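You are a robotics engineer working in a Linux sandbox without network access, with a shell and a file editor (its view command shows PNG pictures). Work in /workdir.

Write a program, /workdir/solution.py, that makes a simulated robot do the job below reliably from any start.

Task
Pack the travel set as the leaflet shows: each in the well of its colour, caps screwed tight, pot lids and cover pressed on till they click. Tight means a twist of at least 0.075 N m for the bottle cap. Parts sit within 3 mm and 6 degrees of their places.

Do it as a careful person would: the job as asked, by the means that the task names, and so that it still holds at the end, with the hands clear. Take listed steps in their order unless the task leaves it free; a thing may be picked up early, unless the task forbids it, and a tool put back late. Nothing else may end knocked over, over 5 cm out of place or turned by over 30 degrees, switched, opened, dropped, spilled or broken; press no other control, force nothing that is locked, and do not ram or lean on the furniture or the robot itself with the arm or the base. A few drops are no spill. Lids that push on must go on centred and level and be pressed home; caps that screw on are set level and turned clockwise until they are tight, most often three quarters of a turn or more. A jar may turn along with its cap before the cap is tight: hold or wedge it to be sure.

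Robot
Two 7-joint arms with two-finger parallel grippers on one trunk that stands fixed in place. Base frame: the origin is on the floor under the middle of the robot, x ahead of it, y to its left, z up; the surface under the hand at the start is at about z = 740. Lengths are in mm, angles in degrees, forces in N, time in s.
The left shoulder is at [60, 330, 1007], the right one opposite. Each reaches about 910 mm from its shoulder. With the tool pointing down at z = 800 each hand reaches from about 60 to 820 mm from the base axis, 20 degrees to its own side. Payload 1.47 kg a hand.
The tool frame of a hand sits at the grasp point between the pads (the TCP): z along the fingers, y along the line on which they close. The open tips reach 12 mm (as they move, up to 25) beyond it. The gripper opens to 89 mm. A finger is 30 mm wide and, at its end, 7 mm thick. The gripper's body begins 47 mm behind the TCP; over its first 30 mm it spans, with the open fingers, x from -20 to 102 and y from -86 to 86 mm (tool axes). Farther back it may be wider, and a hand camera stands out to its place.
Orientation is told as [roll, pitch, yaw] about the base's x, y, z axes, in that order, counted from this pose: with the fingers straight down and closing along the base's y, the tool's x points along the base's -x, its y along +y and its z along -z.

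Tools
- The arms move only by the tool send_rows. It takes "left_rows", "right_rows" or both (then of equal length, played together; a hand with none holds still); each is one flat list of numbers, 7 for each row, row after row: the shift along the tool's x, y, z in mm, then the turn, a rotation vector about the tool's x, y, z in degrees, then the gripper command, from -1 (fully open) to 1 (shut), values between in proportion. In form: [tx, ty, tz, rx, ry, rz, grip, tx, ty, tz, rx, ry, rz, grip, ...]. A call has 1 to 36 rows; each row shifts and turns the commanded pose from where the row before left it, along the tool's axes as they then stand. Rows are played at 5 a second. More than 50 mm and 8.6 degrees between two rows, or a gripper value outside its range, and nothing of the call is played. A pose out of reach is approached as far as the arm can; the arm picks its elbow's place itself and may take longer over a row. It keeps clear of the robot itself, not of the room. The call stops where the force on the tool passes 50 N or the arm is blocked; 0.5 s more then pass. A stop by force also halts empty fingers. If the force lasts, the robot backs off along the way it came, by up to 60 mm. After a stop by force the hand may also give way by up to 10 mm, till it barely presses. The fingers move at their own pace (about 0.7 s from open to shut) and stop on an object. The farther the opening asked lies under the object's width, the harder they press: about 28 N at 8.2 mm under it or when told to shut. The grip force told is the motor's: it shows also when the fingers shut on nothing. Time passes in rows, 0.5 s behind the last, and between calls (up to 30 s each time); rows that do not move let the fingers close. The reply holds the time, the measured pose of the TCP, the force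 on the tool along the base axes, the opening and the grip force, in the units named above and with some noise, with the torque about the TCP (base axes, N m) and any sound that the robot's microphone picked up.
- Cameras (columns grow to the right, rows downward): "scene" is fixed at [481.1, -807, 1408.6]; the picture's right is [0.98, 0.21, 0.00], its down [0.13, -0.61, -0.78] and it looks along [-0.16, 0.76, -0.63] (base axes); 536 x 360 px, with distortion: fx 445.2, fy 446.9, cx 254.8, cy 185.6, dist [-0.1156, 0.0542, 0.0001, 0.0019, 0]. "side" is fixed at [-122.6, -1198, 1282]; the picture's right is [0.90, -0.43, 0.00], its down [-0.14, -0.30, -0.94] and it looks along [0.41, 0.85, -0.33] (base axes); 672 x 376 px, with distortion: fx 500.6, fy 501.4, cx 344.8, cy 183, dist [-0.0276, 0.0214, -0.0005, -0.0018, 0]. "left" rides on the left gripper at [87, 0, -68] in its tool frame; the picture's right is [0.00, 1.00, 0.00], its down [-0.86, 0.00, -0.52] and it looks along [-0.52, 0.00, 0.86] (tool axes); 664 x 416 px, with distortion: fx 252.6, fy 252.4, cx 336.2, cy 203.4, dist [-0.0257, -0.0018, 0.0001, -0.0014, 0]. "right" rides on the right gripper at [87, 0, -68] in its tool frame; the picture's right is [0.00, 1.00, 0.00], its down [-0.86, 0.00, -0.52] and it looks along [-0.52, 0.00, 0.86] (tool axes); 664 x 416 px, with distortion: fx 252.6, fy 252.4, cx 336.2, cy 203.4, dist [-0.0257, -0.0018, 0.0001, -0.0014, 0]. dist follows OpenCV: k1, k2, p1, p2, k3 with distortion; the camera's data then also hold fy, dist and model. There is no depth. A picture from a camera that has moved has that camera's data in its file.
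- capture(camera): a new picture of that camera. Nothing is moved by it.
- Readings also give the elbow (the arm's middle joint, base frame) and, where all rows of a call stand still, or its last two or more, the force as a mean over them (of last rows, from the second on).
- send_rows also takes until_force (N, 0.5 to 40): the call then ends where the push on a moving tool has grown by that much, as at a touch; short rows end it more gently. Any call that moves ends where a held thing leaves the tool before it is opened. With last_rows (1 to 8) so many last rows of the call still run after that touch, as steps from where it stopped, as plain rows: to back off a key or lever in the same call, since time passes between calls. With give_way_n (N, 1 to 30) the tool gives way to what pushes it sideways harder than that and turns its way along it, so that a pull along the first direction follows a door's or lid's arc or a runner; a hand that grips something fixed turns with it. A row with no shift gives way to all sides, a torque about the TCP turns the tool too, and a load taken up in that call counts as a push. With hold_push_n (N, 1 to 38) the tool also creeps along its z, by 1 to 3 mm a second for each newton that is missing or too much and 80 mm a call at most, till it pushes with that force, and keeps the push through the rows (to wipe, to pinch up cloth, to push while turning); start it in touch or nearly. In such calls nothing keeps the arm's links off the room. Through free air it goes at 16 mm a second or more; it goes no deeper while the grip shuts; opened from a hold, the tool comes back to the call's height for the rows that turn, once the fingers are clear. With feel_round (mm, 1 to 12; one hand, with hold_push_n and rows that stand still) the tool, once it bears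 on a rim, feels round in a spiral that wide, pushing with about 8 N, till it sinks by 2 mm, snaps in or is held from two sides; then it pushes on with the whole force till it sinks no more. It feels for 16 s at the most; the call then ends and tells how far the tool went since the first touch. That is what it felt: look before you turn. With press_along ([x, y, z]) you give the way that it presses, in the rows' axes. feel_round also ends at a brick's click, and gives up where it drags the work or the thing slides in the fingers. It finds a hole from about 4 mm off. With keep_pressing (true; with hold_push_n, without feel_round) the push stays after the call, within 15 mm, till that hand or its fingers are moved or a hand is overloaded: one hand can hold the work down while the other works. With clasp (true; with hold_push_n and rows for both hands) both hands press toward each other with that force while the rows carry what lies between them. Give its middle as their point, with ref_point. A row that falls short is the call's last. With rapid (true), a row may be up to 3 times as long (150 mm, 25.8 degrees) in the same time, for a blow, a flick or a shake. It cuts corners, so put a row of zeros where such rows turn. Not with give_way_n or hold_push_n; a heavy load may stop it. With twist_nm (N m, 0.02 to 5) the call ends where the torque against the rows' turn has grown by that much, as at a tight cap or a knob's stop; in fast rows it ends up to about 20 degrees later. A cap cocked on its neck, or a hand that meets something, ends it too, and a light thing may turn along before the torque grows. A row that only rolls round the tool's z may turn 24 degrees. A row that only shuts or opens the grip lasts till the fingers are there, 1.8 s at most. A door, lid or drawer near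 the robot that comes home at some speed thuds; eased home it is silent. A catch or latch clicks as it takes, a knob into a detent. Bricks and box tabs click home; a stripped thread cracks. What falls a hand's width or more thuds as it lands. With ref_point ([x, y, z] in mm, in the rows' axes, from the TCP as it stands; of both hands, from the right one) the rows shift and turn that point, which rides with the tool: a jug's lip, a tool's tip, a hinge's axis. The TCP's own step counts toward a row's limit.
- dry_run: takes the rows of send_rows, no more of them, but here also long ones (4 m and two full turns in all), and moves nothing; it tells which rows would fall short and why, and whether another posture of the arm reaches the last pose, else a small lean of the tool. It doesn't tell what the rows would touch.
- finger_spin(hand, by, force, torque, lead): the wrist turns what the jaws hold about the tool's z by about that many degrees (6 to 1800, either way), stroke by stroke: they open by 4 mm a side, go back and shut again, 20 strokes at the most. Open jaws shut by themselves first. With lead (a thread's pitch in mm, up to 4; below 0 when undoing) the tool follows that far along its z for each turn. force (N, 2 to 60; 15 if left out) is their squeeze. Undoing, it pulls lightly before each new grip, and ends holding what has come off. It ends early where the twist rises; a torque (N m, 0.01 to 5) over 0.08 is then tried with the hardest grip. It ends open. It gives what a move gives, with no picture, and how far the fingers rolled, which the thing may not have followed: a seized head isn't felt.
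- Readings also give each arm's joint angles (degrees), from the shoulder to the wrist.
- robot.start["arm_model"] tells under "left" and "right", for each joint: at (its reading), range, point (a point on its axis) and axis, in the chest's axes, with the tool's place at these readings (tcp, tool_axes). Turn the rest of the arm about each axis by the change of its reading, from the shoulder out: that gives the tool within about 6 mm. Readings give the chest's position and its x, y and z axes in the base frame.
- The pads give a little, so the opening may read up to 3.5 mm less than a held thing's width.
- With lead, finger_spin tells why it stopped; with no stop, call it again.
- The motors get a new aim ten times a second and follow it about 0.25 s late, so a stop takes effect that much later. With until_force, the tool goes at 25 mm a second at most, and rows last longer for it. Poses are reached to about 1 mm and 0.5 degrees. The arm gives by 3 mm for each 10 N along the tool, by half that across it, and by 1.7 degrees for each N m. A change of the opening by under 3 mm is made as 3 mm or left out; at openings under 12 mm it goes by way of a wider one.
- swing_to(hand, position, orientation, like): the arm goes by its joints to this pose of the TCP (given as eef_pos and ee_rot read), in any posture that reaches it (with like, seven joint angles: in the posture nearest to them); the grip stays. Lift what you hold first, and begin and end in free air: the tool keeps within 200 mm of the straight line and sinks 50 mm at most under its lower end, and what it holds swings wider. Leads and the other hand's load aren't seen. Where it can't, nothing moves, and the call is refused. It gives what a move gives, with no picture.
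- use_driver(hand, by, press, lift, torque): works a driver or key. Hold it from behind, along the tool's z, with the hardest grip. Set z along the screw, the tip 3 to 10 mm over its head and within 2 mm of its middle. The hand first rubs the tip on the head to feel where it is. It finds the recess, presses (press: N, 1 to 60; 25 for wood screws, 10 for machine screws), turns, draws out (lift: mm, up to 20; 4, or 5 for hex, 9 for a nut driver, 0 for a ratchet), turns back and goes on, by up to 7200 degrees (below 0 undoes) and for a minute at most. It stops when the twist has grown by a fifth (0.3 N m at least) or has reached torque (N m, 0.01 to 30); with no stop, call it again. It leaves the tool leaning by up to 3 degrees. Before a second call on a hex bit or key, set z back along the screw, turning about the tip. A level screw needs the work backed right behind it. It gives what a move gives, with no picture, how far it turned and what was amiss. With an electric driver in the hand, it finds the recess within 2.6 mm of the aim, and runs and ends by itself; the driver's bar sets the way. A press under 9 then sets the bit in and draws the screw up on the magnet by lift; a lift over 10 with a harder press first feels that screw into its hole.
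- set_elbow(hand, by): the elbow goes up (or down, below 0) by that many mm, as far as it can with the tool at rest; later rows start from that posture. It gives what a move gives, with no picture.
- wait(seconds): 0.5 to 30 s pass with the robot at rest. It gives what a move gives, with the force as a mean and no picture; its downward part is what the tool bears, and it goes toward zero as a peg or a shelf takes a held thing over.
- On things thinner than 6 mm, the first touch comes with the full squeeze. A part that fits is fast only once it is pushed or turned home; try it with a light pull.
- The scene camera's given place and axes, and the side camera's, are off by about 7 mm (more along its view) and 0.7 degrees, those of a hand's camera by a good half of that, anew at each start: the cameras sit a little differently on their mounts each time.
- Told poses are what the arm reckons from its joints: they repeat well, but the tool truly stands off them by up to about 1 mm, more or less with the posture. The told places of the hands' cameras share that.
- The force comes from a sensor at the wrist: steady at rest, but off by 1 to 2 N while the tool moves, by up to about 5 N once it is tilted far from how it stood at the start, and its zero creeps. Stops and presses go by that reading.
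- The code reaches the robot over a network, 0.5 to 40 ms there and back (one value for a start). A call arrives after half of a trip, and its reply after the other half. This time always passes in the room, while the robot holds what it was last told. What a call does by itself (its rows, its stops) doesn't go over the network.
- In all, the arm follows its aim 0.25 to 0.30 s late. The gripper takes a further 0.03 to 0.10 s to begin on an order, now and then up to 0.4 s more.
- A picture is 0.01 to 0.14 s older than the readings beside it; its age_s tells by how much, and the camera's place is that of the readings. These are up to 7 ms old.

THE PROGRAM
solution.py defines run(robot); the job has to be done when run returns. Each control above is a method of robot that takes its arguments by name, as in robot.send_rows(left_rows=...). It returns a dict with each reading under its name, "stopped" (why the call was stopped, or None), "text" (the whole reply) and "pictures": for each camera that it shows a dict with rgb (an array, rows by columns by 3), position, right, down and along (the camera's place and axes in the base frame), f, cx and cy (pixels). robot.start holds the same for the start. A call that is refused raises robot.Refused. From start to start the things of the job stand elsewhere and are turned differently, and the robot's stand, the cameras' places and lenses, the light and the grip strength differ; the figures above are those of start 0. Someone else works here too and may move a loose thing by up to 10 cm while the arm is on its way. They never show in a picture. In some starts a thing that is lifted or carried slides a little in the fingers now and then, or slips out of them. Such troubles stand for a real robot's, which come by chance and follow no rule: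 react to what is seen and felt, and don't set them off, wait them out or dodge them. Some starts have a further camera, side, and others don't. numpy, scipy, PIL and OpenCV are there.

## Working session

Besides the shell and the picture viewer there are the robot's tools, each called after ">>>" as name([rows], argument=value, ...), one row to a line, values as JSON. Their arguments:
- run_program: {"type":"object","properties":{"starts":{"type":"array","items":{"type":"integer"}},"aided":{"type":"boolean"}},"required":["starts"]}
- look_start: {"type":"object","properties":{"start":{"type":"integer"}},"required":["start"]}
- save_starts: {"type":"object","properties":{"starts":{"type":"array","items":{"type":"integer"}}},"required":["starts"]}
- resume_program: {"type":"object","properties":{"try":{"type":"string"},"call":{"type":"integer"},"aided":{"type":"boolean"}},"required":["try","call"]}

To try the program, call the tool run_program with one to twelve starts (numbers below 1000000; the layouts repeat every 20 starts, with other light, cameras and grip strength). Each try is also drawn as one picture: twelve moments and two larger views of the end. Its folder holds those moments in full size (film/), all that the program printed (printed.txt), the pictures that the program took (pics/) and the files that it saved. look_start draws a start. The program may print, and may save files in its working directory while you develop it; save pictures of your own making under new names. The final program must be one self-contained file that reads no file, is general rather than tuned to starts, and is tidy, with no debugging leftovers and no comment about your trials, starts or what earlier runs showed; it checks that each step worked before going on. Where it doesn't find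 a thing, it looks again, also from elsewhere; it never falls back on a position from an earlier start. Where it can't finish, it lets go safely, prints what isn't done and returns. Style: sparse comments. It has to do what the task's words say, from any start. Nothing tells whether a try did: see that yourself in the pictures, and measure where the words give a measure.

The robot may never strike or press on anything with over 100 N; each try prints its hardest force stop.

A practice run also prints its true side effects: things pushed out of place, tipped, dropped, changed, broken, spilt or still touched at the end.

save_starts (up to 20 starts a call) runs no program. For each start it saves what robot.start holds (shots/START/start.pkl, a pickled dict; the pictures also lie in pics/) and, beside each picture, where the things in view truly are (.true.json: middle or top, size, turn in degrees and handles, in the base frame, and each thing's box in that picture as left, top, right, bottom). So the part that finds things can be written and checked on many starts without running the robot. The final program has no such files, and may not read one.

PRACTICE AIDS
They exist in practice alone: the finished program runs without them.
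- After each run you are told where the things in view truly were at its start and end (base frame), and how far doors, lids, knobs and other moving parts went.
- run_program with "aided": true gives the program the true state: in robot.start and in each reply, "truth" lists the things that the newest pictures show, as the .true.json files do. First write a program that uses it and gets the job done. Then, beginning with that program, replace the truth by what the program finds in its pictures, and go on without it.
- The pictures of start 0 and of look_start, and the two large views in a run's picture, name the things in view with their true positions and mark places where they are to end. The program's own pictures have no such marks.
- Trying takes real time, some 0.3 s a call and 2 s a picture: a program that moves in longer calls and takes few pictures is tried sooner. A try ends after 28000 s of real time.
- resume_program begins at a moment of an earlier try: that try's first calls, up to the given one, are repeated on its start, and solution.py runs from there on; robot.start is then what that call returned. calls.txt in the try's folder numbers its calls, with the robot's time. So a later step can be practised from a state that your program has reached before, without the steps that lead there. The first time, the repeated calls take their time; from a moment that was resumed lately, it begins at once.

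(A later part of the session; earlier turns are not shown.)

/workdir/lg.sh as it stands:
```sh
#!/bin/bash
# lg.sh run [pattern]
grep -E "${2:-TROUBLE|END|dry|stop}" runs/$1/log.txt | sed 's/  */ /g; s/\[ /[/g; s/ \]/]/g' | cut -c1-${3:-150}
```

>>> run_program(starts=[20,21,22,29,30,32,33,35,36,37,38,39], aided=true)

```text
start 20: the program ran to its end; ended at 1037 s after 716 calls; force stops 0; side effects: none; picture: runs/027_start20/film.png
truly, at the start (base frame, mm): travel case middle [409.0, -116.0, 758.0], turned -90.0 degrees; travel bottle middle [452.0, -349.0, 774.0], turned 74.0 degrees; cream pot middle [314.0, 3.0, 763.0], turned -113.0 degrees; travel bottle middle [330.0, -56.0, 780.0], turned -90.0 degrees; cream pot middle [316.0, -196.0, 763.0], turned -33.0 degrees; travel bottle middle [329.0, -116.0, 780.0], turned -90.0 degrees; bottle cap middle [344.0, 100.0, 748.0], turned -47.0 degrees; pot lid middle [246.0, 89.0, 746.0], turned 144.0 degrees; bottle cap middle [255.0, -347.0, 748.0], turned 33.0 degrees; pot lid middle [243.0, 8.0, 752.0], turned 105.0 degrees; bottle cap middle [266.0, -175.0, 754.0], turned -90.0 degrees; case cover middle [496.0, -117.0, 786.0], turned -90.0 degrees; black work board middle [384.0, -116.0, 743.0], turned -90.0 degrees; travel leaflet middle [693.0, -18.0, 873.0], turned -92.0 degrees
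truly, at the end (base frame, mm): travel case middle [410.0, -111.0, 758.0], turned -93.0 degrees; travel bottle middle [415.0, -25.0, 786.0], turned 85.0 degrees; cream pot middle [412.0, -67.0, 769.0], turned -84.0 degrees; travel bottle middle [410.0, -111.0, 786.0], turned -95.0 degrees; cream pot middle [408.0, -153.0, 769.0], turned 5.0 degrees; travel bottle middle [406.0, -197.0, 786.0], turned -95.0 degrees; bottle cap middle [415.0, -25.0, 817.0], turned 67.0 degrees; pot lid middle [412.0, -67.0, 786.0], turned 104.0 degrees; bottle cap middle [410.0, -111.0, 817.0], turned 11.0 degrees; pot lid middle [408.0, -153.0, 786.0], turned 70.0 degrees; bottle cap middle [406.0, -197.0, 817.0], turned -11.0 degrees; case cover middle [410.0, -111.0, 792.0], turned -93.0 degrees; yellow t-shirt middle [332.0, -602.0, 763.0], its own corners (two of the hem, then the upper outer ends) [[243.0, -622.0, 742.0], [313.0, -681.0, 755.0], [388.0, -690.0, 751.0], [297.0, -501.0, 741.0]], the middle of its top edge [439.0, -635.0, 754.0], 24% lying open; folded white t-shirt middle [568.0, -614.0, 770.0], turned -89.0 degrees; folded teal t-shirt middle [575.0, -608.0, 750.0], turned -91.0 degrees
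the pink cap slipped out of the fingers
the fingers missed the pink cap
The set is packed.

start 21: the program ran to its end; ended at 1127 s after 774 calls; force stops 0; side effects: none; picture: runs/027_start21/film.png
truly, at the start (base frame, mm): travel case middle [403.0, -65.0, 758.0], turned -90.0 degrees; travel bottle middle [298.0, -187.0, 780.0], turned -151.0 degrees; cream pot middle [420.0, 95.0, 761.0], turned -34.0 degrees; travel bottle middle [323.0, -5.0, 780.0], turned -90.0 degrees; cream pot middle [302.0, -262.0, 757.0], turned -62.0 degrees; travel bottle middle [417.0, -277.0, 774.0], turned -121.0 degrees; bottle cap middle [256.0, -42.0, 754.0], turned -105.0 degrees; pot lid middle [333.0, 96.0, 750.0], turned -23.0 degrees; bottle cap middle [265.0, -128.0, 754.0], turned 126.0 degrees; pot lid middle [258.0, 113.0, 746.0], turned 10.0 degrees; bottle cap middle [240.0, -283.0, 748.0], turned -25.0 degrees; case cover middle [490.0, -65.0, 786.0], turned -90.0 degrees; travel leaflet middle [685.0, -98.0, 873.0], turned -82.0 degrees; folded white t-shirt middle [568.0, -564.0, 770.0], turned -89.0 degrees; folded teal t-shirt middle [574.0, -558.0, 750.0], turned -91.0 degrees; black work board middle [378.0, -65.0, 743.0], turned -90.0 degrees
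truly, at the end (base frame, mm): travel case middle [398.0, -64.0, 758.0], turned -93.0 degrees; travel bottle middle [403.0, 22.0, 786.0], turned -95.0 degrees; cream pot middle [400.0, -21.0, 769.0], turned -97.0 degrees; travel bottle middle [398.0, -64.0, 786.0], turned -95.0 degrees; cream pot middle [396.0, -106.0, 769.0], turned 6.0 degrees; travel bottle middle [394.0, -150.0, 786.0], turned -95.0 degrees; bottle cap middle [403.0, 22.0, 817.0], turned -73.0 degrees; pot lid middle [400.0, -21.0, 786.0], turned -78.0 degrees; bottle cap middle [398.0, -64.0, 817.0], turned 177.0 degrees; pot lid middle [396.0, -106.0, 786.0], turned -7.0 degrees; bottle cap middle [394.0, -150.0, 817.0], turned -44.0 degrees; case cover middle [398.0, -64.0, 792.0], turned -93.0 degrees; yellow t-shirt middle [332.0, -552.0, 763.0], its own corners (two of the hem, then the upper outer ends) [[243.0, -572.0, 742.0], [313.0, -631.0, 755.0], [388.0, -640.0, 751.0], [297.0, -451.0, 741.0]], the middle of its top edge [439.0, -585.0, 754.0], 24% lying open; folded white t-shirt middle [568.0, -564.0, 770.0], turned -89.0 degrees; folded teal t-shirt middle [574.0, -558.0, 750.0], turned -91.0 degrees
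the cover isn't in its place
no hand can get there
the cover isn't in its place
no hand can get there
no hand can get there
The set is packed.

start 22: the program ran to its end; ended at 1687 s after 1219 calls; force stops 0; side effects: none; picture: runs/027_start22/film.png
truly, at the start (base frame, mm): travel case middle [403.0, 35.0, 758.0], turned -90.0 degrees; travel bottle middle [279.0, -18.0, 780.0], turned -57.0 degrees; cream pot middle [234.0, 233.0, 757.0], turned 177.0 degrees; travel bottle middle [323.0, 95.0, 780.0], turned -90.0 degrees; cream pot middle [421.0, -199.0, 757.0], turned -25.0 degrees; travel bottle middle [323.0, 35.0, 780.0], turned -90.0 degrees; bottle cap middle [263.0, -157.0, 748.0], turned -79.0 degrees; pot lid middle [234.0, 82.0, 752.0], turned 159.0 degrees; bottle cap middle [260.0, -85.0, 754.0], turned -90.0 degrees; pot lid middle [459.0, 270.0, 746.0], turned 178.0 degrees; bottle cap middle [285.0, 247.0, 748.0], turned -67.0 degrees; case cover middle [497.0, 80.0, 775.0], turned 84.0 degrees; black work board middle [378.0, 35.0, 743.0], turned -90.0 degrees; travel leaflet middle [696.0, 13.0, 873.0], turned -88.0 degrees
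truly, at the end (base frame, mm): travel case middle [289.0, 37.0, 758.0], turned -90.0 degrees; travel bottle middle [289.0, 124.0, 786.0], turned -90.0 degrees; cream pot middle [290.0, 80.0, 769.0], turned -166.0 degrees; travel bottle middle [289.0, 38.0, 786.0], turned -90.0 degrees; cream pot middle [289.0, -6.0, 769.0], turned 54.0 degrees; travel bottle middle [289.0, -49.0, 786.0], turned -90.0 degrees; bottle cap middle [289.0, 124.0, 817.0], turned -7.0 degrees; pot lid middle [290.0, 80.0, 786.0], turned 128.0 degrees; bottle cap middle [289.0, 38.0, 817.0], turned -47.0 degrees; pot lid middle [289.0, -6.0, 786.0], turned 110.0 degrees; bottle cap middle [289.0, -49.0, 817.0], turned -130.0 degrees; case cover middle [289.0, 37.0, 792.0], turned 90.0 degrees; yellow t-shirt middle [332.0, -452.0, 763.0], its own corners (two of the hem, then the upper outer ends) [[243.0, -472.0, 742.0], [313.0, -531.0, 755.0], [387.0, -540.0, 751.0], [297.0, -351.0, 741.0]], the middle of its top edge [439.0, -485.0, 754.0], 24% lying open; folded white t-shirt middle [568.0, -464.0, 770.0], turned -89.0 degrees; folded teal t-shirt middle [574.0, -458.0, 750.0], turned -91.0 degrees
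the fingers missed the pink cap
the cover isn't in its place
the cover isn't in its place
no hand can get there
the case was lost from view
the fingers met something at the cover
the case was lost from view
the cover wasn't found
gave up on the cover
Not done: cover

start 29: the program ran to its end; ended at 768 s after 510 calls; force stops 0; side effects: none; picture: runs/027_start29/film.png
truly, at the start (base frame, mm): travel case middle [466.0, 44.0, 758.0], turned -90.0 degrees; travel bottle middle [373.0, -75.0, 780.0], turned -90.0 degrees; cream pot middle [344.0, 124.0, 763.0], turned 35.0 degrees; travel bottle middle [319.0, -138.0, 780.0], turned -175.0 degrees; cream pot middle [479.0, -172.0, 762.0], turned -176.0 degrees; travel bottle middle [378.0, 19.0, 780.0], turned -48.0 degrees; bottle cap middle [287.0, 178.0, 748.0], turned -89.0 degrees; pot lid middle [310.0, -15.0, 752.0], turned -90.0 degrees; bottle cap middle [311.0, -250.0, 748.0], turned -5.0 degrees; pot lid middle [310.0, 45.0, 752.0], turned -90.0 degrees; bottle cap middle [310.0, -75.0, 754.0], turned -90.0 degrees; case cover middle [540.0, -15.0, 786.0], turned -90.0 degrees; black work board middle [428.0, -15.0, 743.0], turned -90.0 degrees; travel leaflet middle [733.0, -72.0, 873.0], turned -84.0 degrees; yellow t-shirt middle [382.0, -502.0, 763.0], its own corners (two of the hem, then the upper outer ends) [[293.0, -522.0, 742.0], [363.0, -581.0, 755.0], [437.0, -590.0, 751.0], [347.0, -401.0, 741.0]], the middle of its top edge [489.0, -535.0, 754.0], 24% lying open
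truly, at the end (base frame, mm): travel case middle [462.0, 41.0, 758.0], turned -89.0 degrees; travel bottle middle [461.0, 127.0, 786.0], turned -91.0 degrees; cream pot middle [461.0, 83.0, 769.0], turned -17.0 degrees; travel bottle middle [462.0, 41.0, 786.0], turned -92.0 degrees; cream pot middle [462.0, -2.0, 769.0], turned -104.0 degrees; travel bottle middle [463.0, -45.0, 786.0], turned -92.0 degrees; bottle cap middle [461.0, 127.0, 817.0], turned -142.0 degrees; pot lid middle [461.0, 83.0, 786.0], turned -52.0 degrees; bottle cap middle [462.0, 41.0, 817.0], turned 67.0 degrees; pot lid middle [462.0, -2.0, 786.0], turned -127.0 degrees; bottle cap middle [463.0, -45.0, 817.0], turned -40.0 degrees; case cover middle [462.0, 41.0, 792.0], turned -89.0 degrees; yellow t-shirt middle [382.0, -502.0, 763.0], its own corners (two of the hem, then the upper outer ends) [[293.0, -522.0, 742.0], [363.0, -581.0, 755.0], [437.0, -590.0, 751.0], [347.0, -401.0, 741.0]], the middle of its top edge [489.0, -535.0, 754.0], 24% lying open; folded white t-shirt middle [618.0, -514.0, 770.0], turned -89.0 degrees; folded teal t-shirt middle [624.0, -508.0, 750.0], turned -91.0 degrees
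The set is packed.

start 30: the program ran to its end; ended at 805 s after 524 calls; force stops 0; side effects: none; picture: runs/027_start30/film.png
truly, at the start (base frame, mm): travel case middle [507.0, -50.0, 758.0], turned -87.0 degrees; travel bottle middle [414.0, -286.0, 774.0], turned 162.0 degrees; cream pot middle [523.0, 121.0, 757.0], turned -50.0 degrees; travel bottle middle [594.0, -257.0, 774.0], turned -120.0 degrees; cream pot middle [422.0, -114.0, 763.0], turned -129.0 degrees; travel bottle middle [380.0, -51.0, 780.0], turned 126.0 degrees; bottle cap middle [327.0, 132.0, 748.0], turned 158.0 degrees; pot lid middle [420.0, 49.0, 752.0], turned -166.0 degrees; bottle cap middle [367.0, -188.0, 754.0], turned 97.0 degrees; pot lid middle [334.0, 26.0, 752.0], turned 97.0 degrees; bottle cap middle [335.0, -142.0, 752.0], turned -115.0 degrees; case cover middle [594.0, -46.0, 786.0], turned -87.0 degrees; black work board middle [482.0, -52.0, 743.0], turned -87.0 degrees; yellow t-shirt middle [432.0, -552.0, 763.0], its own corners (two of the hem, then the upper outer ends) [[343.0, -572.0, 742.0], [413.0, -631.0, 755.0], [488.0, -640.0, 751.0], [397.0, -451.0, 741.0]], the middle of its top edge [539.0, -585.0, 754.0], 24% lying open; folded white t-shirt middle [668.0, -564.0, 770.0], turned -89.0 degrees; folded teal t-shirt middle [674.0, -558.0, 750.0], turned -91.0 degrees
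truly, at the end (base frame, mm): travel case middle [510.0, -53.0, 758.0], turned -86.0 degrees; travel bottle middle [504.0, 33.0, 786.0], turned -87.0 degrees; cream pot middle [507.0, -10.0, 769.0], turned 140.0 degrees; travel bottle middle [510.0, -53.0, 786.0], turned -88.0 degrees; cream pot middle [512.0, -95.0, 769.0], turned -116.0 degrees; travel bottle middle [516.0, -138.0, 786.0], turned 91.0 degrees; bottle cap middle [504.0, 33.0, 817.0], turned 112.0 degrees; pot lid middle [507.0, -10.0, 787.0], turned -100.0 degrees; bottle cap middle [510.0, -53.0, 817.0], turned 170.0 degrees; pot lid middle [512.0, -95.0, 787.0], turned 64.0 degrees; bottle cap middle [516.0, -138.0, 817.0], turned -5.0 degrees; case cover middle [510.0, -53.0, 792.0], turned -86.0 degrees; yellow t-shirt middle [432.0, -552.0, 763.0], its own corners (two of the hem, then the upper outer ends) [[343.0, -572.0, 742.0], [413.0, -631.0, 755.0], [488.0, -640.0, 751.0], [397.0, -451.0, 741.0]], the middle of its top edge [539.0, -585.0, 754.0], 24% lying open; folded white t-shirt middle [668.0, -564.0, 770.0], turned -89.0 degrees
the fingers met something at the green cap
The set is packed.

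start 32: the program ran to its end; ended at 956 s after 637 calls; force stops 0; side effects: none; picture: runs/027_start32/film.png
truly, at the start (base frame, mm): travel case middle [435.0, -115.0, 758.0], turned -91.0 degrees; travel bottle middle [340.0, -248.0, 780.0], turned 1.0 degrees; cream pot middle [298.0, 99.0, 757.0], turned -157.0 degrees; travel bottle middle [356.0, -54.0, 780.0], turned -91.0 degrees; cream pot middle [416.0, -276.0, 761.0], turned -32.0 degrees; travel bottle middle [490.0, -348.0, 774.0], turned -89.0 degrees; bottle cap middle [468.0, 43.0, 752.0], turned 127.0 degrees; pot lid middle [292.0, -112.0, 752.0], turned -91.0 degrees; bottle cap middle [287.0, -361.0, 748.0], turned 23.0 degrees; pot lid middle [347.0, 11.0, 752.0], turned -97.0 degrees; bottle cap middle [442.0, 122.0, 748.0], turned -33.0 degrees; case cover middle [534.0, -73.0, 775.0], turned 91.0 degrees; black work board middle [410.0, -115.0, 743.0], turned -91.0 degrees; travel leaflet middle [724.0, -207.0, 873.0], turned -91.0 degrees
truly, at the end (base frame, mm): travel case middle [433.0, -118.0, 758.0], turned -92.0 degrees; travel bottle middle [436.0, -32.0, 786.0], turned 86.0 degrees; cream pot middle [434.0, -75.0, 769.0], turned 152.0 degrees; travel bottle middle [433.0, -118.0, 786.0], turned -94.0 degrees; cream pot middle [431.0, -161.0, 769.0], turned 28.0 degrees; travel bottle middle [429.0, -204.0, 786.0], turned -94.0 degrees; bottle cap middle [436.0, -32.0, 817.0], turned 66.0 degrees; pot lid middle [434.0, -75.0, 786.0], turned -48.0 degrees; bottle cap middle [433.0, -118.0, 817.0], turned 119.0 degrees; pot lid middle [431.0, -161.0, 786.0], turned -39.0 degrees; bottle cap middle [429.0, -204.0, 817.0], turned -92.0 degrees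; case cover middle [433.0, -118.0, 792.0], turned 88.0 degrees; yellow t-shirt middle [382.0, -602.0, 763.0], its own corners (two of the hem, then the upper outer ends) [[293.0, -622.0, 742.0], [363.0, -681.0, 755.0], [438.0, -690.0, 751.0], [347.0, -501.0, 741.0]], the middle of its top edge [489.0, -635.0, 754.0], 24% lying open; folded white t-shirt middle [618.0, -614.0, 770.0], turned -89.0 degrees; folded teal t-shirt middle [625.0, -608.0, 750.0], turned -91.0 degrees
The set is packed.

start 33: the program ran to its end; ended at 877 s after 582 calls; force stops 0; side effects: none; picture: runs/027_start33/film.png
truly, at the start (base frame, mm): travel case middle [447.0, -10.0, 758.0], turned -90.0 degrees; travel bottle middle [345.0, -250.0, 774.0], turned -141.0 degrees; cream pot middle [331.0, 199.0, 757.0], turned -168.0 degrees; travel bottle middle [366.0, 50.0, 780.0], turned -90.0 degrees; cream pot middle [416.0, -171.0, 761.0], turned -162.0 degrees; travel bottle middle [371.0, -35.0, 780.0], turned -14.0 degrees; bottle cap middle [272.0, 48.0, 753.0], turned 84.0 degrees; pot lid middle [329.0, 108.0, 752.0], turned -102.0 degrees; bottle cap middle [272.0, -116.0, 753.0], turned -42.0 degrees; pot lid middle [451.0, 191.0, 746.0], turned -121.0 degrees; bottle cap middle [304.0, -71.0, 754.0], turned -90.0 degrees; case cover middle [534.0, -9.0, 786.0], turned -90.0 degrees; black work board middle [422.0, -10.0, 743.0], turned -90.0 degrees; travel leaflet middle [725.0, -131.0, 873.0], turned -103.0 degrees
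truly, at the end (base frame, mm): travel case middle [444.0, -5.0, 758.0], turned -92.0 degrees; travel bottle middle [447.0, 81.0, 786.0], turned -94.0 degrees; cream pot middle [445.0, 39.0, 769.0], turned 122.0 degrees; travel bottle middle [444.0, -5.0, 786.0], turned -95.0 degrees; cream pot middle [441.0, -48.0, 769.0], turned -92.0 degrees; travel bottle middle [441.0, -91.0, 786.0], turned -95.0 degrees; bottle cap middle [447.0, 81.0, 817.0], turned 20.0 degrees; pot lid middle [445.0, 39.0, 786.0], turned -143.0 degrees; bottle cap middle [444.0, -5.0, 817.0], turned 46.0 degrees; pot lid middle [441.0, -48.0, 786.0], turned 147.0 degrees; bottle cap middle [441.0, -91.0, 817.0], turned -45.0 degrees; case cover middle [444.0, -5.0, 792.0], turned -92.0 degrees; yellow t-shirt middle [382.0, -502.0, 763.0], its own corners (two of the hem, then the upper outer ends) [[293.0, -522.0, 742.0], [363.0, -581.0, 755.0], [437.0, -590.0, 751.0], [347.0, -401.0, 741.0]], the middle of its top edge [489.0, -535.0, 754.0], 24% lying open; folded white t-shirt middle [618.0, -514.0, 770.0], turned -89.0 degrees; folded teal t-shirt middle [624.0, -509.0, 750.0], turned -91.0 degrees
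The set is packed.

start 35: the program ran to its end; ended at 814 s after 542 calls; force stops 0; side effects: none; picture: runs/027_start35/film.png
truly, at the start (base frame, mm): travel case middle [413.0, -126.0, 758.0], turned -93.0 degrees; travel bottle middle [271.0, -290.0, 774.0], turned -8.0 degrees; cream pot middle [408.0, 88.0, 757.0], turned -163.0 degrees; travel bottle middle [337.0, -61.0, 780.0], turned -93.0 degrees; cream pot middle [448.0, -300.0, 757.0], turned -128.0 degrees; travel bottle middle [334.0, -121.0, 780.0], turned -93.0 degrees; bottle cap middle [239.0, -99.0, 753.0], turned -172.0 degrees; pot lid middle [350.0, -9.0, 752.0], turned -52.0 degrees; bottle cap middle [245.0, -162.0, 754.0], turned 162.0 degrees; pot lid middle [264.0, -43.0, 752.0], turned 48.0 degrees; bottle cap middle [255.0, 84.0, 748.0], turned 90.0 degrees; case cover middle [500.0, -131.0, 786.0], turned -93.0 degrees; travel leaflet middle [686.0, -129.0, 873.0], turned -88.0 degrees; black work board middle [388.0, -124.0, 743.0], turned -93.0 degrees; yellow t-shirt middle [332.0, -602.0, 763.0], its own corners (two of the hem, then the upper outer ends) [[243.0, -622.0, 742.0], [313.0, -681.0, 755.0], [388.0, -690.0, 751.0], [297.0, -501.0, 741.0]], the middle of its top edge [439.0, -635.0, 754.0], 24% lying open; folded white t-shirt middle [568.0, -614.0, 770.0], turned -89.0 degrees
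truly, at the end (base frame, mm): travel case middle [413.0, -131.0, 758.0], turned -97.0 degrees; travel bottle middle [423.0, -45.0, 786.0], turned 81.0 degrees; cream pot middle [418.0, -88.0, 769.0], turned 132.0 degrees; travel bottle middle [413.0, -131.0, 786.0], turned -99.0 degrees; cream pot middle [408.0, -174.0, 769.0], turned 40.0 degrees; travel bottle middle [403.0, -216.0, 786.0], turned -99.0 degrees; bottle cap middle [423.0, -45.0, 817.0], turned -89.0 degrees; pot lid middle [418.0, -88.0, 786.0], turned -85.0 degrees; bottle cap middle [413.0, -131.0, 817.0], turned -156.0 degrees; pot lid middle [408.0, -174.0, 786.0], turned 75.0 degrees; bottle cap middle [403.0, -216.0, 817.0], turned 40.0 degrees; case cover middle [413.0, -131.0, 792.0], turned -97.0 degrees; yellow t-shirt middle [332.0, -602.0, 763.0], its own corners (two of the hem, then the upper outer ends) [[243.0, -622.0, 742.0], [313.0, -681.0, 755.0], [388.0, -690.0, 751.0], [297.0, -501.0, 741.0]], the middle of its top edge [439.0, -635.0, 754.0], 24% lying open; folded white t-shirt middle [568.0, -614.0, 770.0], turned -89.0 degrees; folded teal t-shirt middle [575.0, -608.0, 750.0], turned -91.0 degrees
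The set is packed.

start 36: the program ran to its end; ended at 892 s after 618 calls; force stops 0; side effects: none; picture: runs/027_start36/film.png
truly, at the start (base frame, mm): travel case middle [403.0, -65.0, 758.0], turned -90.0 degrees; travel bottle middle [411.0, -306.0, 774.0], turned 128.0 degrees; cream pot middle [442.0, 150.0, 757.0], turned 73.0 degrees; travel bottle middle [322.0, -184.0, 780.0], turned 62.0 degrees; cream pot middle [322.0, -306.0, 757.0], turned -120.0 degrees; travel bottle middle [331.0, -116.0, 780.0], turned 127.0 degrees; bottle cap middle [245.0, 50.0, 754.0], turned -31.0 degrees; pot lid middle [260.0, -65.0, 752.0], turned -90.0 degrees; bottle cap middle [247.0, -287.0, 748.0], turned 134.0 degrees; pot lid middle [264.0, 152.0, 746.0], turned -65.0 degrees; bottle cap middle [244.0, -183.0, 754.0], turned -119.0 degrees; case cover middle [490.0, -65.0, 786.0], turned -90.0 degrees; travel leaflet middle [662.0, -72.0, 873.0], turned -93.0 degrees; black work board middle [378.0, -65.0, 743.0], turned -90.0 degrees; folded white t-shirt middle [568.0, -564.0, 770.0], turned -89.0 degrees; folded teal t-shirt middle [574.0, -558.0, 750.0], turned -91.0 degrees
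truly, at the end (base frame, mm): travel case middle [407.0, -55.0, 758.0], turned -94.0 degrees; travel bottle middle [412.0, 31.0, 786.0], turned 84.0 degrees; cream pot middle [409.0, -13.0, 769.0], turned -10.0 degrees; travel bottle middle [407.0, -55.0, 786.0], turned 84.0 degrees; cream pot middle [404.0, -98.0, 769.0], turned -31.0 degrees; travel bottle middle [401.0, -141.0, 786.0], turned 84.0 degrees; bottle cap middle [412.0, 31.0, 817.0], turned -63.0 degrees; pot lid middle [409.0, -13.0, 786.0], turned -57.0 degrees; bottle cap middle [407.0, -55.0, 817.0], turned 118.0 degrees; pot lid middle [404.0, -98.0, 786.0], turned -124.0 degrees; bottle cap middle [401.0, -141.0, 817.0], turned -142.0 degrees; case cover middle [407.0, -55.0, 792.0], turned -94.0 degrees; yellow t-shirt middle [332.0, -552.0, 763.0], its own corners (two of the hem, then the upper outer ends) [[243.0, -572.0, 742.0], [313.0, -631.0, 755.0], [388.0, -640.0, 751.0], [297.0, -451.0, 741.0]], the middle of its top edge [439.0, -585.0, 754.0], 24% lying open; folded white t-shirt middle [568.0, -564.0, 770.0], turned -89.0 degrees; folded teal t-shirt middle [574.0, -558.0, 750.0], turned -91.0 degrees
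something is in the way of the cover
The set is packed.

start 37: the program ran to its end; ended at 1010 s after 670 calls; force stops 0; side effects: none; picture: runs/027_start37/film.png
truly, at the start (base frame, mm): travel case middle [403.0, -115.0, 758.0], turned -90.0 degrees; travel bottle middle [274.0, -347.0, 774.0], turned 146.0 degrees; cream pot middle [366.0, 50.0, 761.0], turned 124.0 degrees; travel bottle middle [323.0, -55.0, 780.0], turned -90.0 degrees; cream pot middle [355.0, -326.0, 757.0], turned -138.0 degrees; travel bottle middle [323.0, -115.0, 780.0], turned -90.0 degrees; bottle cap middle [450.0, 42.0, 753.0], turned -175.0 degrees; pot lid middle [260.0, -115.0, 752.0], turned -90.0 degrees; bottle cap middle [248.0, -193.0, 754.0], turned -113.0 degrees; pot lid middle [274.0, 82.0, 746.0], turned -65.0 degrees; bottle cap middle [228.0, -54.0, 753.0], turned -110.0 degrees; case cover middle [490.0, -115.0, 786.0], turned -90.0 degrees; black work board middle [378.0, -115.0, 743.0], turned -90.0 degrees; travel leaflet middle [707.0, -59.0, 873.0], turned -109.0 degrees
truly, at the end (base frame, mm): travel case middle [409.0, -117.0, 758.0], turned -91.0 degrees; travel bottle middle [411.0, -31.0, 786.0], turned 86.0 degrees; cream pot middle [410.0, -75.0, 769.0], turned 78.0 degrees; travel bottle middle [409.0, -117.0, 786.0], turned -94.0 degrees; cream pot middle [408.0, -160.0, 769.0], turned -55.0 degrees; travel bottle middle [407.0, -203.0, 786.0], turned -94.0 degrees; bottle cap middle [411.0, -31.0, 817.0], turned -162.0 degrees; pot lid middle [410.0, -75.0, 786.0], turned -46.0 degrees; bottle cap middle [409.0, -117.0, 817.0], turned -132.0 degrees; pot lid middle [408.0, -160.0, 786.0], turned -135.0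 degrees; bottle cap middle [407.0, -203.0, 817.0], turned 4.0 degrees; case cover middle [410.0, -117.0, 793.0], turned -92.0 degrees; yellow t-shirt middle [332.0, -602.0, 763.0], its own corners (two of the hem, then the upper outer ends) [[243.0, -622.0, 742.0], [313.0, -681.0, 755.0], [388.0, -690.0, 751.0], [297.0, -501.0, 741.0]], the middle of its top edge [439.0, -635.0, 754.0], 24% lying open; folded white t-shirt middle [568.0, -614.0, 770.0], turned -89.0 degrees; folded teal t-shirt middle [575.0, -608.0, 750.0], turned -91.0 degrees
the green bottle slid in the fingers
the purple lid slid in the fingers
The set is packed.

start 38: the program ran to its end; ended at 2039 s after 1505 calls; force stops 0; side effects: none; picture: runs/027_start38/film.png
truly, at the start (base frame, mm): travel case middle [403.0, 35.0, 758.0], turned -90.0 degrees; travel bottle middle [333.0, -198.0, 774.0], turned 90.0 degrees; cream pot middle [345.0, 235.0, 757.0], turned -89.0 degrees; travel bottle middle [323.0, 95.0, 780.0], turned -90.0 degrees; cream pot middle [314.0, -57.0, 763.0], turned -59.0 degrees; travel bottle middle [311.0, 20.0, 780.0], turned 118.0 degrees; bottle cap middle [254.0, 222.0, 748.0], turned -133.0 degrees; pot lid middle [246.0, 61.0, 752.0], turned -44.0 degrees; bottle cap middle [229.0, -121.0, 752.0], turned 168.0 degrees; pot lid middle [271.0, 152.0, 752.0], turned 66.0 degrees; bottle cap middle [258.0, -56.0, 754.0], turned -116.0 degrees; case cover middle [490.0, 35.0, 786.0], turned -90.0 degrees; travel leaflet middle [676.0, 119.0, 873.0], turned -95.0 degrees; black work board middle [378.0, 35.0, 743.0], turned -90.0 degrees
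truly, at the end (base frame, mm): travel case middle [289.0, 35.0, 758.0], turned -90.0 degrees; travel bottle middle [290.0, 122.0, 786.0], turned 90.0 degrees; cream pot middle [289.0, 79.0, 769.0], turned -63.0 degrees; travel bottle middle [289.0, 36.0, 786.0], turned -90.0 degrees; cream pot middle [290.0, -8.0, 769.0], turned -25.0 degrees; travel bottle middle [288.0, -51.0, 786.0], turned 90.0 degrees; bottle cap middle [290.0, 122.0, 817.0], turned -109.0 degrees; pot lid middle [289.0, 79.0, 786.0], turned -80.0 degrees; bottle cap middle [289.0, 36.0, 817.0], turned -118.0 degrees; pot lid middle [290.0, -8.0, 786.0], turned 31.0 degrees; bottle cap middle [288.0, -51.0, 817.0], turned -62.0 degrees; case cover middle [289.0, 35.0, 792.0], turned -90.0 degrees; yellow t-shirt middle [332.0, -452.0, 763.0], its own corners (two of the hem, then the upper outer ends) [[243.0, -472.0, 742.0], [313.0, -531.0, 755.0], [387.0, -540.0, 751.0], [297.0, -351.0, 741.0]], the middle of its top edge [439.0, -485.0, 754.0], 24% lying open; folded white t-shirt middle [568.0, -464.0, 770.0], turned -89.0 degrees; folded teal t-shirt middle [574.0, -459.0, 750.0], turned -91.0 degrees
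no hand can get there
the fingers missed the yellow pot
the cover isn't in its place
the case was lost from view
the fingers met something at the cover
the case was lost from view
the case was lost from view
the cover wasn't found
the case was lost from view
gave up on the cover
Not done: cover

start 39: the program ran to its end; ended at 1028 s after 707 calls; force stops 0; side effects: none; picture: runs/027_start39/film.png
truly, at the start (base frame, mm): travel case middle [453.0, -115.0, 758.0], turned -90.0 degrees; travel bottle middle [358.0, -352.0, 774.0], turned 174.0 degrees; cream pot middle [302.0, -320.0, 757.0], turned -96.0 degrees; travel bottle middle [373.0, -55.0, 780.0], turned -90.0 degrees; cream pot middle [422.0, -351.0, 757.0], turned 22.0 degrees; travel bottle middle [386.0, -128.0, 780.0], turned 5.0 degrees; bottle cap middle [374.0, 102.0, 748.0], turned 73.0 degrees; pot lid middle [310.0, -115.0, 752.0], turned -90.0 degrees; bottle cap middle [284.0, 12.0, 754.0], turned 67.0 degrees; pot lid middle [310.0, -55.0, 752.0], turned -90.0 degrees; bottle cap middle [348.0, 27.0, 754.0], turned 68.0 degrees; case cover middle [540.0, -115.0, 786.0], turned -90.0 degrees; black work board middle [428.0, -115.0, 743.0], turned -90.0 degrees; travel leaflet middle [737.0, -181.0, 873.0], turned -103.0 degrees
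truly, at the end (base frame, mm): travel case middle [453.0, -116.0, 758.0], turned -94.0 degrees; travel bottle middle [459.0, -30.0, 786.0], turned 84.0 degrees; cream pot middle [455.0, -73.0, 769.0], turned -10.0 degrees; travel bottle middle [453.0, -116.0, 786.0], turned -96.0 degrees; cream pot middle [449.0, -159.0, 769.0], turned 109.0 degrees; travel bottle middle [447.0, -202.0, 786.0], turned 84.0 degrees; bottle cap middle [459.0, -30.0, 817.0], turned 16.0 degrees; pot lid middle [455.0, -73.0, 786.0], turned -50.0 degrees; bottle cap middle [453.0, -116.0, 817.0], turned 29.0 degrees; pot lid middle [449.0, -159.0, 786.0], turned -47.0 degrees; bottle cap middle [447.0, -202.0, 817.0], turned 47.0 degrees; case cover middle [453.0, -116.0, 792.0], turned -94.0 degrees; yellow t-shirt middle [382.0, -602.0, 763.0], its own corners (two of the hem, then the upper outer ends) [[293.0, -622.0, 742.0], [363.0, -681.0, 755.0], [438.0, -690.0, 751.0], [347.0, -501.0, 741.0]], the middle of its top edge [489.0, -635.0, 754.0], 24% lying open; folded white t-shirt middle [618.0, -614.0, 770.0], turned -89.0 degrees; folded teal t-shirt middle [625.0, -608.0, 750.0], turned -91.0 degrees
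the pink bottle slipped out of the fingers
the pink bottle slid in the fingers
the pink bottle slid in the fingers
the fingers missed the purple lid
The set is packed.
```

```bash
cd /workdir
./lg.sh 027_start21 "." 170 | awk '/PACK cover/{f=1} f' | grep -v "base_offset" | head -70
```

```text
[476 734s] PACK cover
[492 755s] fit measure_case case 5 [399.5 -62.6 758.] y-92.9 t0.0 d [1.2 -0.7 -0.] [0. -0. -0.] s0.92 n988
[492 755s] fit measure_case case 5 [399.5 -62.6 758.] y-92.9 t0.0 d [1.2 -0.7 -0.] [0. -0. -0.] s0.93 n992
[492 755s] found cover stage 0 [490.8 -64.7 785.4] y-90.0 t0.2 true [491.0, -64.0, 786.0] t0
[495 759s] fit recheck cover 1 [491.3 -64.6 785.4] y-90.0 t0.2 d [0.5 0.1 -0.] [-0. -0. -0.] s0.94 n191
[500 766s] feel pick right [490.6 -32.6 822.4] left 0.4 off [0. -0.1] [-0.1 0.8 0.3]
[501 768s] take cover right w58.1 yaw -90 pitch -0 j7 -48.6 [-32. 0. 37.4]
[502 768s] TRUE held cover off [0.7 -0.3 -1.6] tilt 0 est 0
[502 768s] fit learn_hold cover 1 [490.2 -65.1 785.4] y-90.3 t0.1 d [-0.4 -0.1 0.] [-0. 0. -0.] s0.73 n82
[505 771s] TRUE held cover off [0. 0.6 -0.6] tilt 0 est 0
[505 771s] fit measure_case case 1 [399.3 -62.2 758.] y-92.9 t0.0 d [-0.1 0.4 -0.] [0. -0. 0.1] s0.87 n296
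[505 771s] fit measure_case case 1 [399.4 -62.1 758.] y-92.9 t0.0 d [-0.1 0.5 -0.] [0. -0. 0.] s0.87 n297
[505 771s] HOLD cover slid 0.1 s0.76>0.88
[511 789s] feel put_in right [400.9 -30.6 829.4] left -2.1 off [-0.5 -0.1] [-0.1 0.9 -0.5]
[514 791s] TRUE new case cover [399.0, -62.0, 793.0] tilt 0
[514 791s] fit measure_case case 1 [399.1 -61.6 758.] y-92.8 t0.0 d [-0.2 0.6 -0.] [-0. -0. 0.1] s0.76 n292
[514 791s] fit measure_case case 1 [399.1 -61.5 758.] y-92.8 t0.0 d [-0.2 0.6 -0.] [-0. -0. 0.1] s0.76 n289
[514 791s] fit sits cover 1 [398.6 -62.1 794.1] y-92.6 t0.0 d [-0.5 -0.5 -0.] [0. -0. 0.2] s0.63 n122
[520 801s] feel press right [399.6 -61.4 858.2] left 0.0 off [0.2 0.5] [0. 0.9 1.]
[526 809s] ['heard: snap'] ['press', 'pack', '_p']
[529 812s] stop ['relax', 'press', 'pack'] stopped in row 3 (right hand): the held thing left the tool; the commanded pose is now the measured one [-0.16, 0.05, 0.0]
[531 813s] fit measure_case case 1 [398.1 -63.2 758.] y-92.8 t0.0 d [-1. -1.6 -0.] [0. -0. -0.] s0.78 n323
[531 813s] fit measure_case case 1 [398.1 -63.4 758.] y-92.9 t0.0 d [-1. -1.9 -0.] [-0. -0. -0.] s0.81 n339
[531 813s] fit sits cover 1 [397.8 -59.6 793.] y-92.8 t0.0 d [-0.3 3.8 -0.] [0. -0. 0.1] s0.58 n52
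[543 828s] fit measure_case case 4 [398. -63.8 758.] y-92.9 t0.0 d [-0.1 -0.4 -0.] [0. -0. -0.1] s0.74 n1026
[543 828s] fit measure_case case 4 [398. -63.9 758.] y-93.0 t0.0 d [-0.1 -0.4 -0.] [0. -0. -0.1] s0.75 n1029
[543 828s] fit sits cover 4 [398.4 -65.3 793.] y-92.9 t0.0 d [0.5 -1.4 -0.] [-0. -0. 0.1] s0.47 n255
[543 828s] TROUBLE the cover isn't in its place
[567 855s] fit measure_case case 6 [397.6 -63.7 758.] y-92.7 t0.0 d [-0.4 0.2 -0.] [-0. 0. 0.3] s0.73 n675
[567 855s] fit measure_case case 6 [397.6 -63.7 758.] y-92.7 t0.0 d [-0.4 0.2 -0.] [-0. 0. 0.3] s0.72 n671
[567 855s] found cover stage 0 [397.7 -63.4 789.2] y-92.7 t0.1 true [398.0, -64.0, 792.0] t0
[567 855s] PACK cover
[583 874s] fit measure_case case 5 [398. -64. 758.] y-92.8 t0.0 d [0.4 -0.3 -0.] [-0. -0. -0.1] s0.84 n908
[583 874s] fit measure_case case 5 [398. -64. 758.] y-92.8 t0.0 d [0.4 -0.3 -0.] [-0. -0. -0.2] s0.83 n907
[583 874s] found cover stage 0 [395.6 -115.4 789.3] y-92.9 t0.2 true [398.0, -64.0, 792.0] t0
[583 874s] TROUBLE no hand can get there
[613 912s] fit measure_case case 8 [398. -63.9 758.] y-92.7 t0.0 d [0.1 0.1 -0.] [-0. 0. 0.1] s0.71 n699
[613 912s] fit measure_case case 8 [398.1 -63.9 758.] y-92.7 t0.0 d [0.1 0.2 -0.] [-0. -0. 0.2] s0.70 n689
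[613 912s] fit search cover 8 [399.6 -63.4 794.1] y-92.8 t0.0 d [1.6 0.5 -0.] [0. -0. -0.1] s0.80 n490
[613 912s] fit search cover 8 [398.2 -63.5 790.3] y-92.7 t0.6 d [0.1 0.4 -3.8] [0. -0.6 0.1] s0.95 n577
[613 912s] fit search cover 8 [396.2 -62.5 797.6] y-93.2 t8.3 d [-1.8 1.3 -12.9] [1.1 -8.3 -0.5] s0.54 n329
[613 912s] fit sits cover 8 [399.6 -63.4 794.1] y-92.8 t0.0 d [1.6 0.5 -0.] [0. -0. -0.1] s0.80 n490
[613 912s] found cover stage 1 None 
[613 912s] PACK cover
[620 928s] feel press right [398.1 -64.2 857.2] left -1.0 off [-0.3 0.1] [-0.2 1. 0.8]
[622 930s] fit measure_case case 1 [398. -63.3 758.] y-92.8 t0.0 d [-0. 0.6 -0.] [0. -0. -0.1] s0.74 n295
[622 930s] fit measure_case case 1 [398. -63.3 758.] y-92.8 t0.0 d [-0. 0.6 -0.] [0. -0. -0.1] s0.76 n303
[622 930s] fit sits cover 1 [397.7 -59.6 793.] y-92.8 t0.0 d [-0.3 3.8 -0.] [0. 0. 0.1] s0.57 n50
[634 944s] fit measure_case case 4 [397.8 -64. 758.] y-92.9 t0.0 d [-0.2 -0.7 -0.] [-0. -0. -0.1] s0.75 n1029
[634 944s] fit measure_case case 4 [397.8 -64.1 758.] y-92.9 t0.0 d [-0.2 -0.8 -0.] [-0. 0. -0.1] s0.77 n1050
[634 944s] fit sits cover 4 [398.1 -66.1 793.] y-92.7 t0.0 d [0.3 -2.1 -0.] [-0. -0. 0.2] s0.47 n254
[634 944s] TROUBLE the cover isn't in its place
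[658 971s] fit measure_case case 6 [397.3 -63.6 758.] y-92.7 t0.0 d [-0.5 0.5 -0.] [-0. -0. 0.2] s0.76 n795
[658 971s] fit measure_case case 6 [397.3 -63.6 758.] y-92.7 t0.0 d [-0.5 0.5 -0.] [-0. -0. 0.2] s0.76 n795
[658 971s] found cover stage 0 [397.6 -63.5 789.4] y-92.7 t0.1 true [398.0, -64.0, 792.0] t0
[658 971s] PACK cover
[674 990s] fit measure_case case 5 [397.8 -63.9 758.] y-92.8 t0.0 d [0.5 -0.3 -0.] [-0. -0. -0.1] s0.87 n939
[674 990s] fit measure_case case 5 [397.8 -63.9 758.] y-92.8 t0.0 d [0.5 -0.3 -0.] [-0. -0. -0.1] s0.87 n943
[674 990s] found cover stage 0 [395.5 -115. 789.7] y-92.9 t0.1 true [398.0, -64.0, 792.0] t0
[674 990s] TROUBLE no hand can get there
[704 1027s] fit measure_case case 8 [397.7 -63.8 758.] y-92.7 t0.0 d [-0.1 0.2 -0.] [0. -0. 0.1] s0.82 n942
[704 1027s] fit measure_case case 8 [397.7 -63.7 758.] y-92.7 t0.0 d [-0.1 0.2 -0.] [0. -0. 0.1] s0.82 n948
[704 1027s] found cover stage 0 [397.9 -63.5 789.1] y-92.7 t0.1 true [398.0, -64.0, 792.0] t0
[704 1027s] PACK cover
[720 1053s] fit measure_case case 5 [397.7 -63.9 758.] y-92.8 t0.0 d [0. -0.1 -0.] [-0. -0. -0.1] s0.84 n918
[720 1053s] fit measure_case case 5 [397.7 -63.9 758.] y-92.8 t0.0 d [0. -0.2 -0.] [-0. -0. -0.1] s0.85 n927
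[720 1053s] found cover stage 0 [395.4 -115.3 789.6] y-92.9 t0.1 true [398.0, -64.0, 792.0] t0
[720 1053s] TROUBLE no hand can get there
[744 1080s] fit measure_case case 6 [397.8 -64. 758.] y-92.8 t0.0 d [0.1 -0.1 -0.] [0. 0. -0.] s0.79 n588
[744 1080s] fit measure_case case 6 [397.8 -64. 758.] y-92.9 t0.0 d [0.1 -0.1 -0.] [0. 0. -0.1] s0.80 n586
```

```bash
cd /workdir && for s in 22 38; do ./lg.sh 027_start$s "TRUE new|TROUBLE|PACK|take|dry" 130 | head -60 | grep -E "TRUE|TROUBLE|cover|dry"; echo; done
```

```text
[121 170s] TROUBLE the fingers missed the pink cap
[130 182s] TRUE new bottle cap [303.0, -208.0, 748.0] tilt 0
[475 703s] PACK cover
[499 737s] take cover left w81.1 yaw -97 pitch 0 j7 132.4 [-60. 0. 27.7]
[510 759s] take cover right w58.0 yaw -180 pitch 0 j7 19.2 [-0.7 0. 36.6]
[529 793s] TRUE new case cover [290.0, 36.0, 786.0] tilt 0
[533 797s] dry left close_views (row 3: the arm would meet the robot's body; short by 5.0 mm and 1.0 degrees; no clear posture rea
[548 816s] take cover left w58.0 yaw 90 pitch 0 j7 -36.2 [-32.9 0. 36.1]
[562 840s] TRUE new case cover [396.0, 39.0, 793.0] tilt 0
[574 855s] TROUBLE the cover isn't in its place
[598 881s] PACK cover
[623 912s] take cover left w58.0 yaw 91 pitch -0 j7 -18.1 [-31.7 -0. 36.5]
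[663 968s] TROUBLE the cover isn't in its place
[693 1004s] PACK cover
[709 1029s] TROUBLE no hand can get there
[733 1056s] PACK cover
[760 1093s] take cover right w58.0 yaw -89 pitch 0 j7 -4.5 [-32.1 0. 36.8]
[878 1232s] TROUBLE the case was lost from view
[894 1260s] TRUE new travel case [289.0, 35.0, 758.0] tilt 0
[894 1260s] TRUE new travel bottle [290.0, 122.0, 786.0] tilt 0
[894 1260s] TRUE new cream pot [289.0, 79.0, 769.0] tilt 0
[894 1260s] TRUE new travel bottle [288.0, 35.0, 786.0] tilt 0
[894 1260s] TRUE new cream pot [288.0, -8.0, 769.0] tilt 0
[894 1260s] TRUE new travel bottle [287.0, -51.0, 786.0] tilt 0
[894 1260s] TRUE new pot lid [289.0, 79.0, 786.0] tilt 0
[894 1260s] TRUE new pot lid [288.0, -8.0, 786.0] tilt 0
[898 1264s] dry left close_views (row 3: the arm would meet the robot's body; short by 4.0 mm and 1.0 degrees; no clear posture re
[930 1303s] PACK cover
[938 1320s] dry left close_views (row 3: the arm would meet the robot's body; short by 5.0 mm and 1.0 degrees; no clear posture re
[953 1337s] take cover left w58.0 yaw 89 pitch 0 j7 5.5 [-60.1 -0. 36.9]
[963 1356s] TROUBLE the fingers met something at the cover
[983 1392s] TRUE new travel case [290.0, 86.0, 758.0] tilt 0
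[983 1392s] TRUE new travel bottle [290.0, 172.0, 786.0] tilt 0
[983 1392s] TRUE new cream pot [290.0, 130.0, 769.0] tilt 0
[983 1392s] TRUE new travel bottle [290.0, 86.0, 786.0] tilt 0
[983 1392s] TRUE new cream pot [290.0, 44.0, 769.0] tilt 0
[983 1392s] TRUE new travel bottle [290.0, 0.0, 786.0] tilt 0
[983 1392s] TRUE new pot lid [290.0, 130.0, 786.0] tilt 0
[983 1392s] TRUE new pot lid [290.0, 44.0, 786.0] tilt 0

[184 289s] dry right pick (row 4: joint 4 at its end (1 is at the shoulder); short by 8.0 mm and 1.0 degrees; another posture of t
[186 293s] dry left pick (row 7: the arm would meet the other arm; short by 42.0 mm and 0.0 degrees; no clear posture reaches the 
[187 293s] dry left pick (row 7: the arm would meet the other arm; short by 34.0 mm and 0.0 degrees; no clear posture reaches the 
[188 293s] dry right pick (row 4: joint 2, 4 at its end (1 is at the shoulder); short by 11.0 mm and 2.0 degrees; another posture 
[189 293s] dry right pick (row 4: joint 2, 4 at its end (1 is at the shoulder); short by 11.0 mm and 1.0 degrees; another posture 
[190 293s] dry right pick (row 6: joint 2, 4 at its end (1 is at the shoulder); short by 9.0 mm and 3.0 degrees; another posture o
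[191 293s] dry right pick (row 8: joint 2, 4 at its end (1 is at the shoulder); short by 13.0 mm and 7.0 degrees; another posture 
[192 293s] dry left pick (row 8: the arm would meet the other arm; short by 40.0 mm and 0.0 degrees; no clear posture reaches the 
[193 293s] dry left pick (row 7: the arm would meet the other arm; short by 34.0 mm and 0.0 degrees; no clear posture reaches the 
[194 293s] dry left pick (row 7: the arm would meet the other arm; short by 35.0 mm and 0.0 degrees; no clear posture reaches the 
[195 293s] dry right pick (row 4: joint 2, 4 at its end (1 is at the shoulder); short by 10.0 mm and 2.0 degrees; another posture 
[196 293s] dry right pick (row 4: joint 2, 4 at its end (1 is at the shoulder); short by 10.0 mm and 1.0 degrees; another posture 
[197 293s] dry right pick (row 7: joint 2, 4 at its end (1 is at the shoulder); short by 7.0 mm and 3.0 degrees; another posture o
[198 293s] dry right pick (row 4: joint 2, 4 at its end (1 is at the shoulder); short by 10.0 mm and 1.0 degrees; another posture 
[199 293s] dry left pick (row 10: the arm would meet the other arm; short by 40.0 mm and 0.0 degrees; no clear posture reaches the
[200 293s] dry left pick (row 6: the arm would meet the other arm; short by 5.0 mm and 1.0 degrees; no clear posture reaches the l
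[201 293s] dry left pick (row 7: the arm would meet the other arm; short by 36.0 mm and 0.0 degrees; no clear posture reaches the 
[202 293s] dry right pick (row 5: joint 4, 7 at its end (1 is at the shoulder); short by 32.0 mm and 8.0 degrees; another posture 
[203 293s] dry left pick (row 9: the arm would meet the other arm; short by 40.0 mm and 0.0 degrees; no clear posture reaches the 
[204 293s] dry right pick (row 9: joint 2, 4 at its end (1 is at the shoulder); short by 12.0 mm and 7.0 degrees; another posture 
[205 293s] dry left pick (row 7: the arm would meet the other arm; short by 35.0 mm and 0.0 degrees; no clear posture reaches the 
[206 293s] dry left pick (row 11: the arm would meet the other arm; short by 40.0 mm and 0.0 degrees; no clear posture reaches the
[206 293s] TROUBLE no hand can get there
[232 325s] dry right pick (row 7: joint 2, 4 at its end (1 is at the shoulder); short by 7.0 mm and 3.0 degrees; another posture o
[254 360s] TRUE new bottle cap [320.0, 25.0, 754.0] tilt 0
[405 608s] TROUBLE the fingers missed the yellow pot
[414 621s] TRUE new cream pot [259.0, 239.0, 757.0] tilt 0
[557 810s] PACK cover
[581 842s] take cover left w57.9 yaw 90 pitch -0 j7 -54.5 [-31.7 0. 37.5]
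[594 866s] TRUE new case cover [403.0, 39.0, 793.0] tilt 0
[621 900s] TROUBLE the cover isn't in its place
[645 927s] PACK cover
[670 959s] take cover left w57.9 yaw 94 pitch 0 j7 -47.9 [-32.1 0. 36.9]
[788 1098s] TROUBLE the case was lost from view
[803 1125s] TRUE new travel case [289.0, 36.0, 758.0] tilt 0
[803 1125s] TRUE new travel bottle [287.0, 122.0, 786.0] tilt 0
[803 1125s] TRUE new cream pot [288.0, 80.0, 769.0] tilt 0
```

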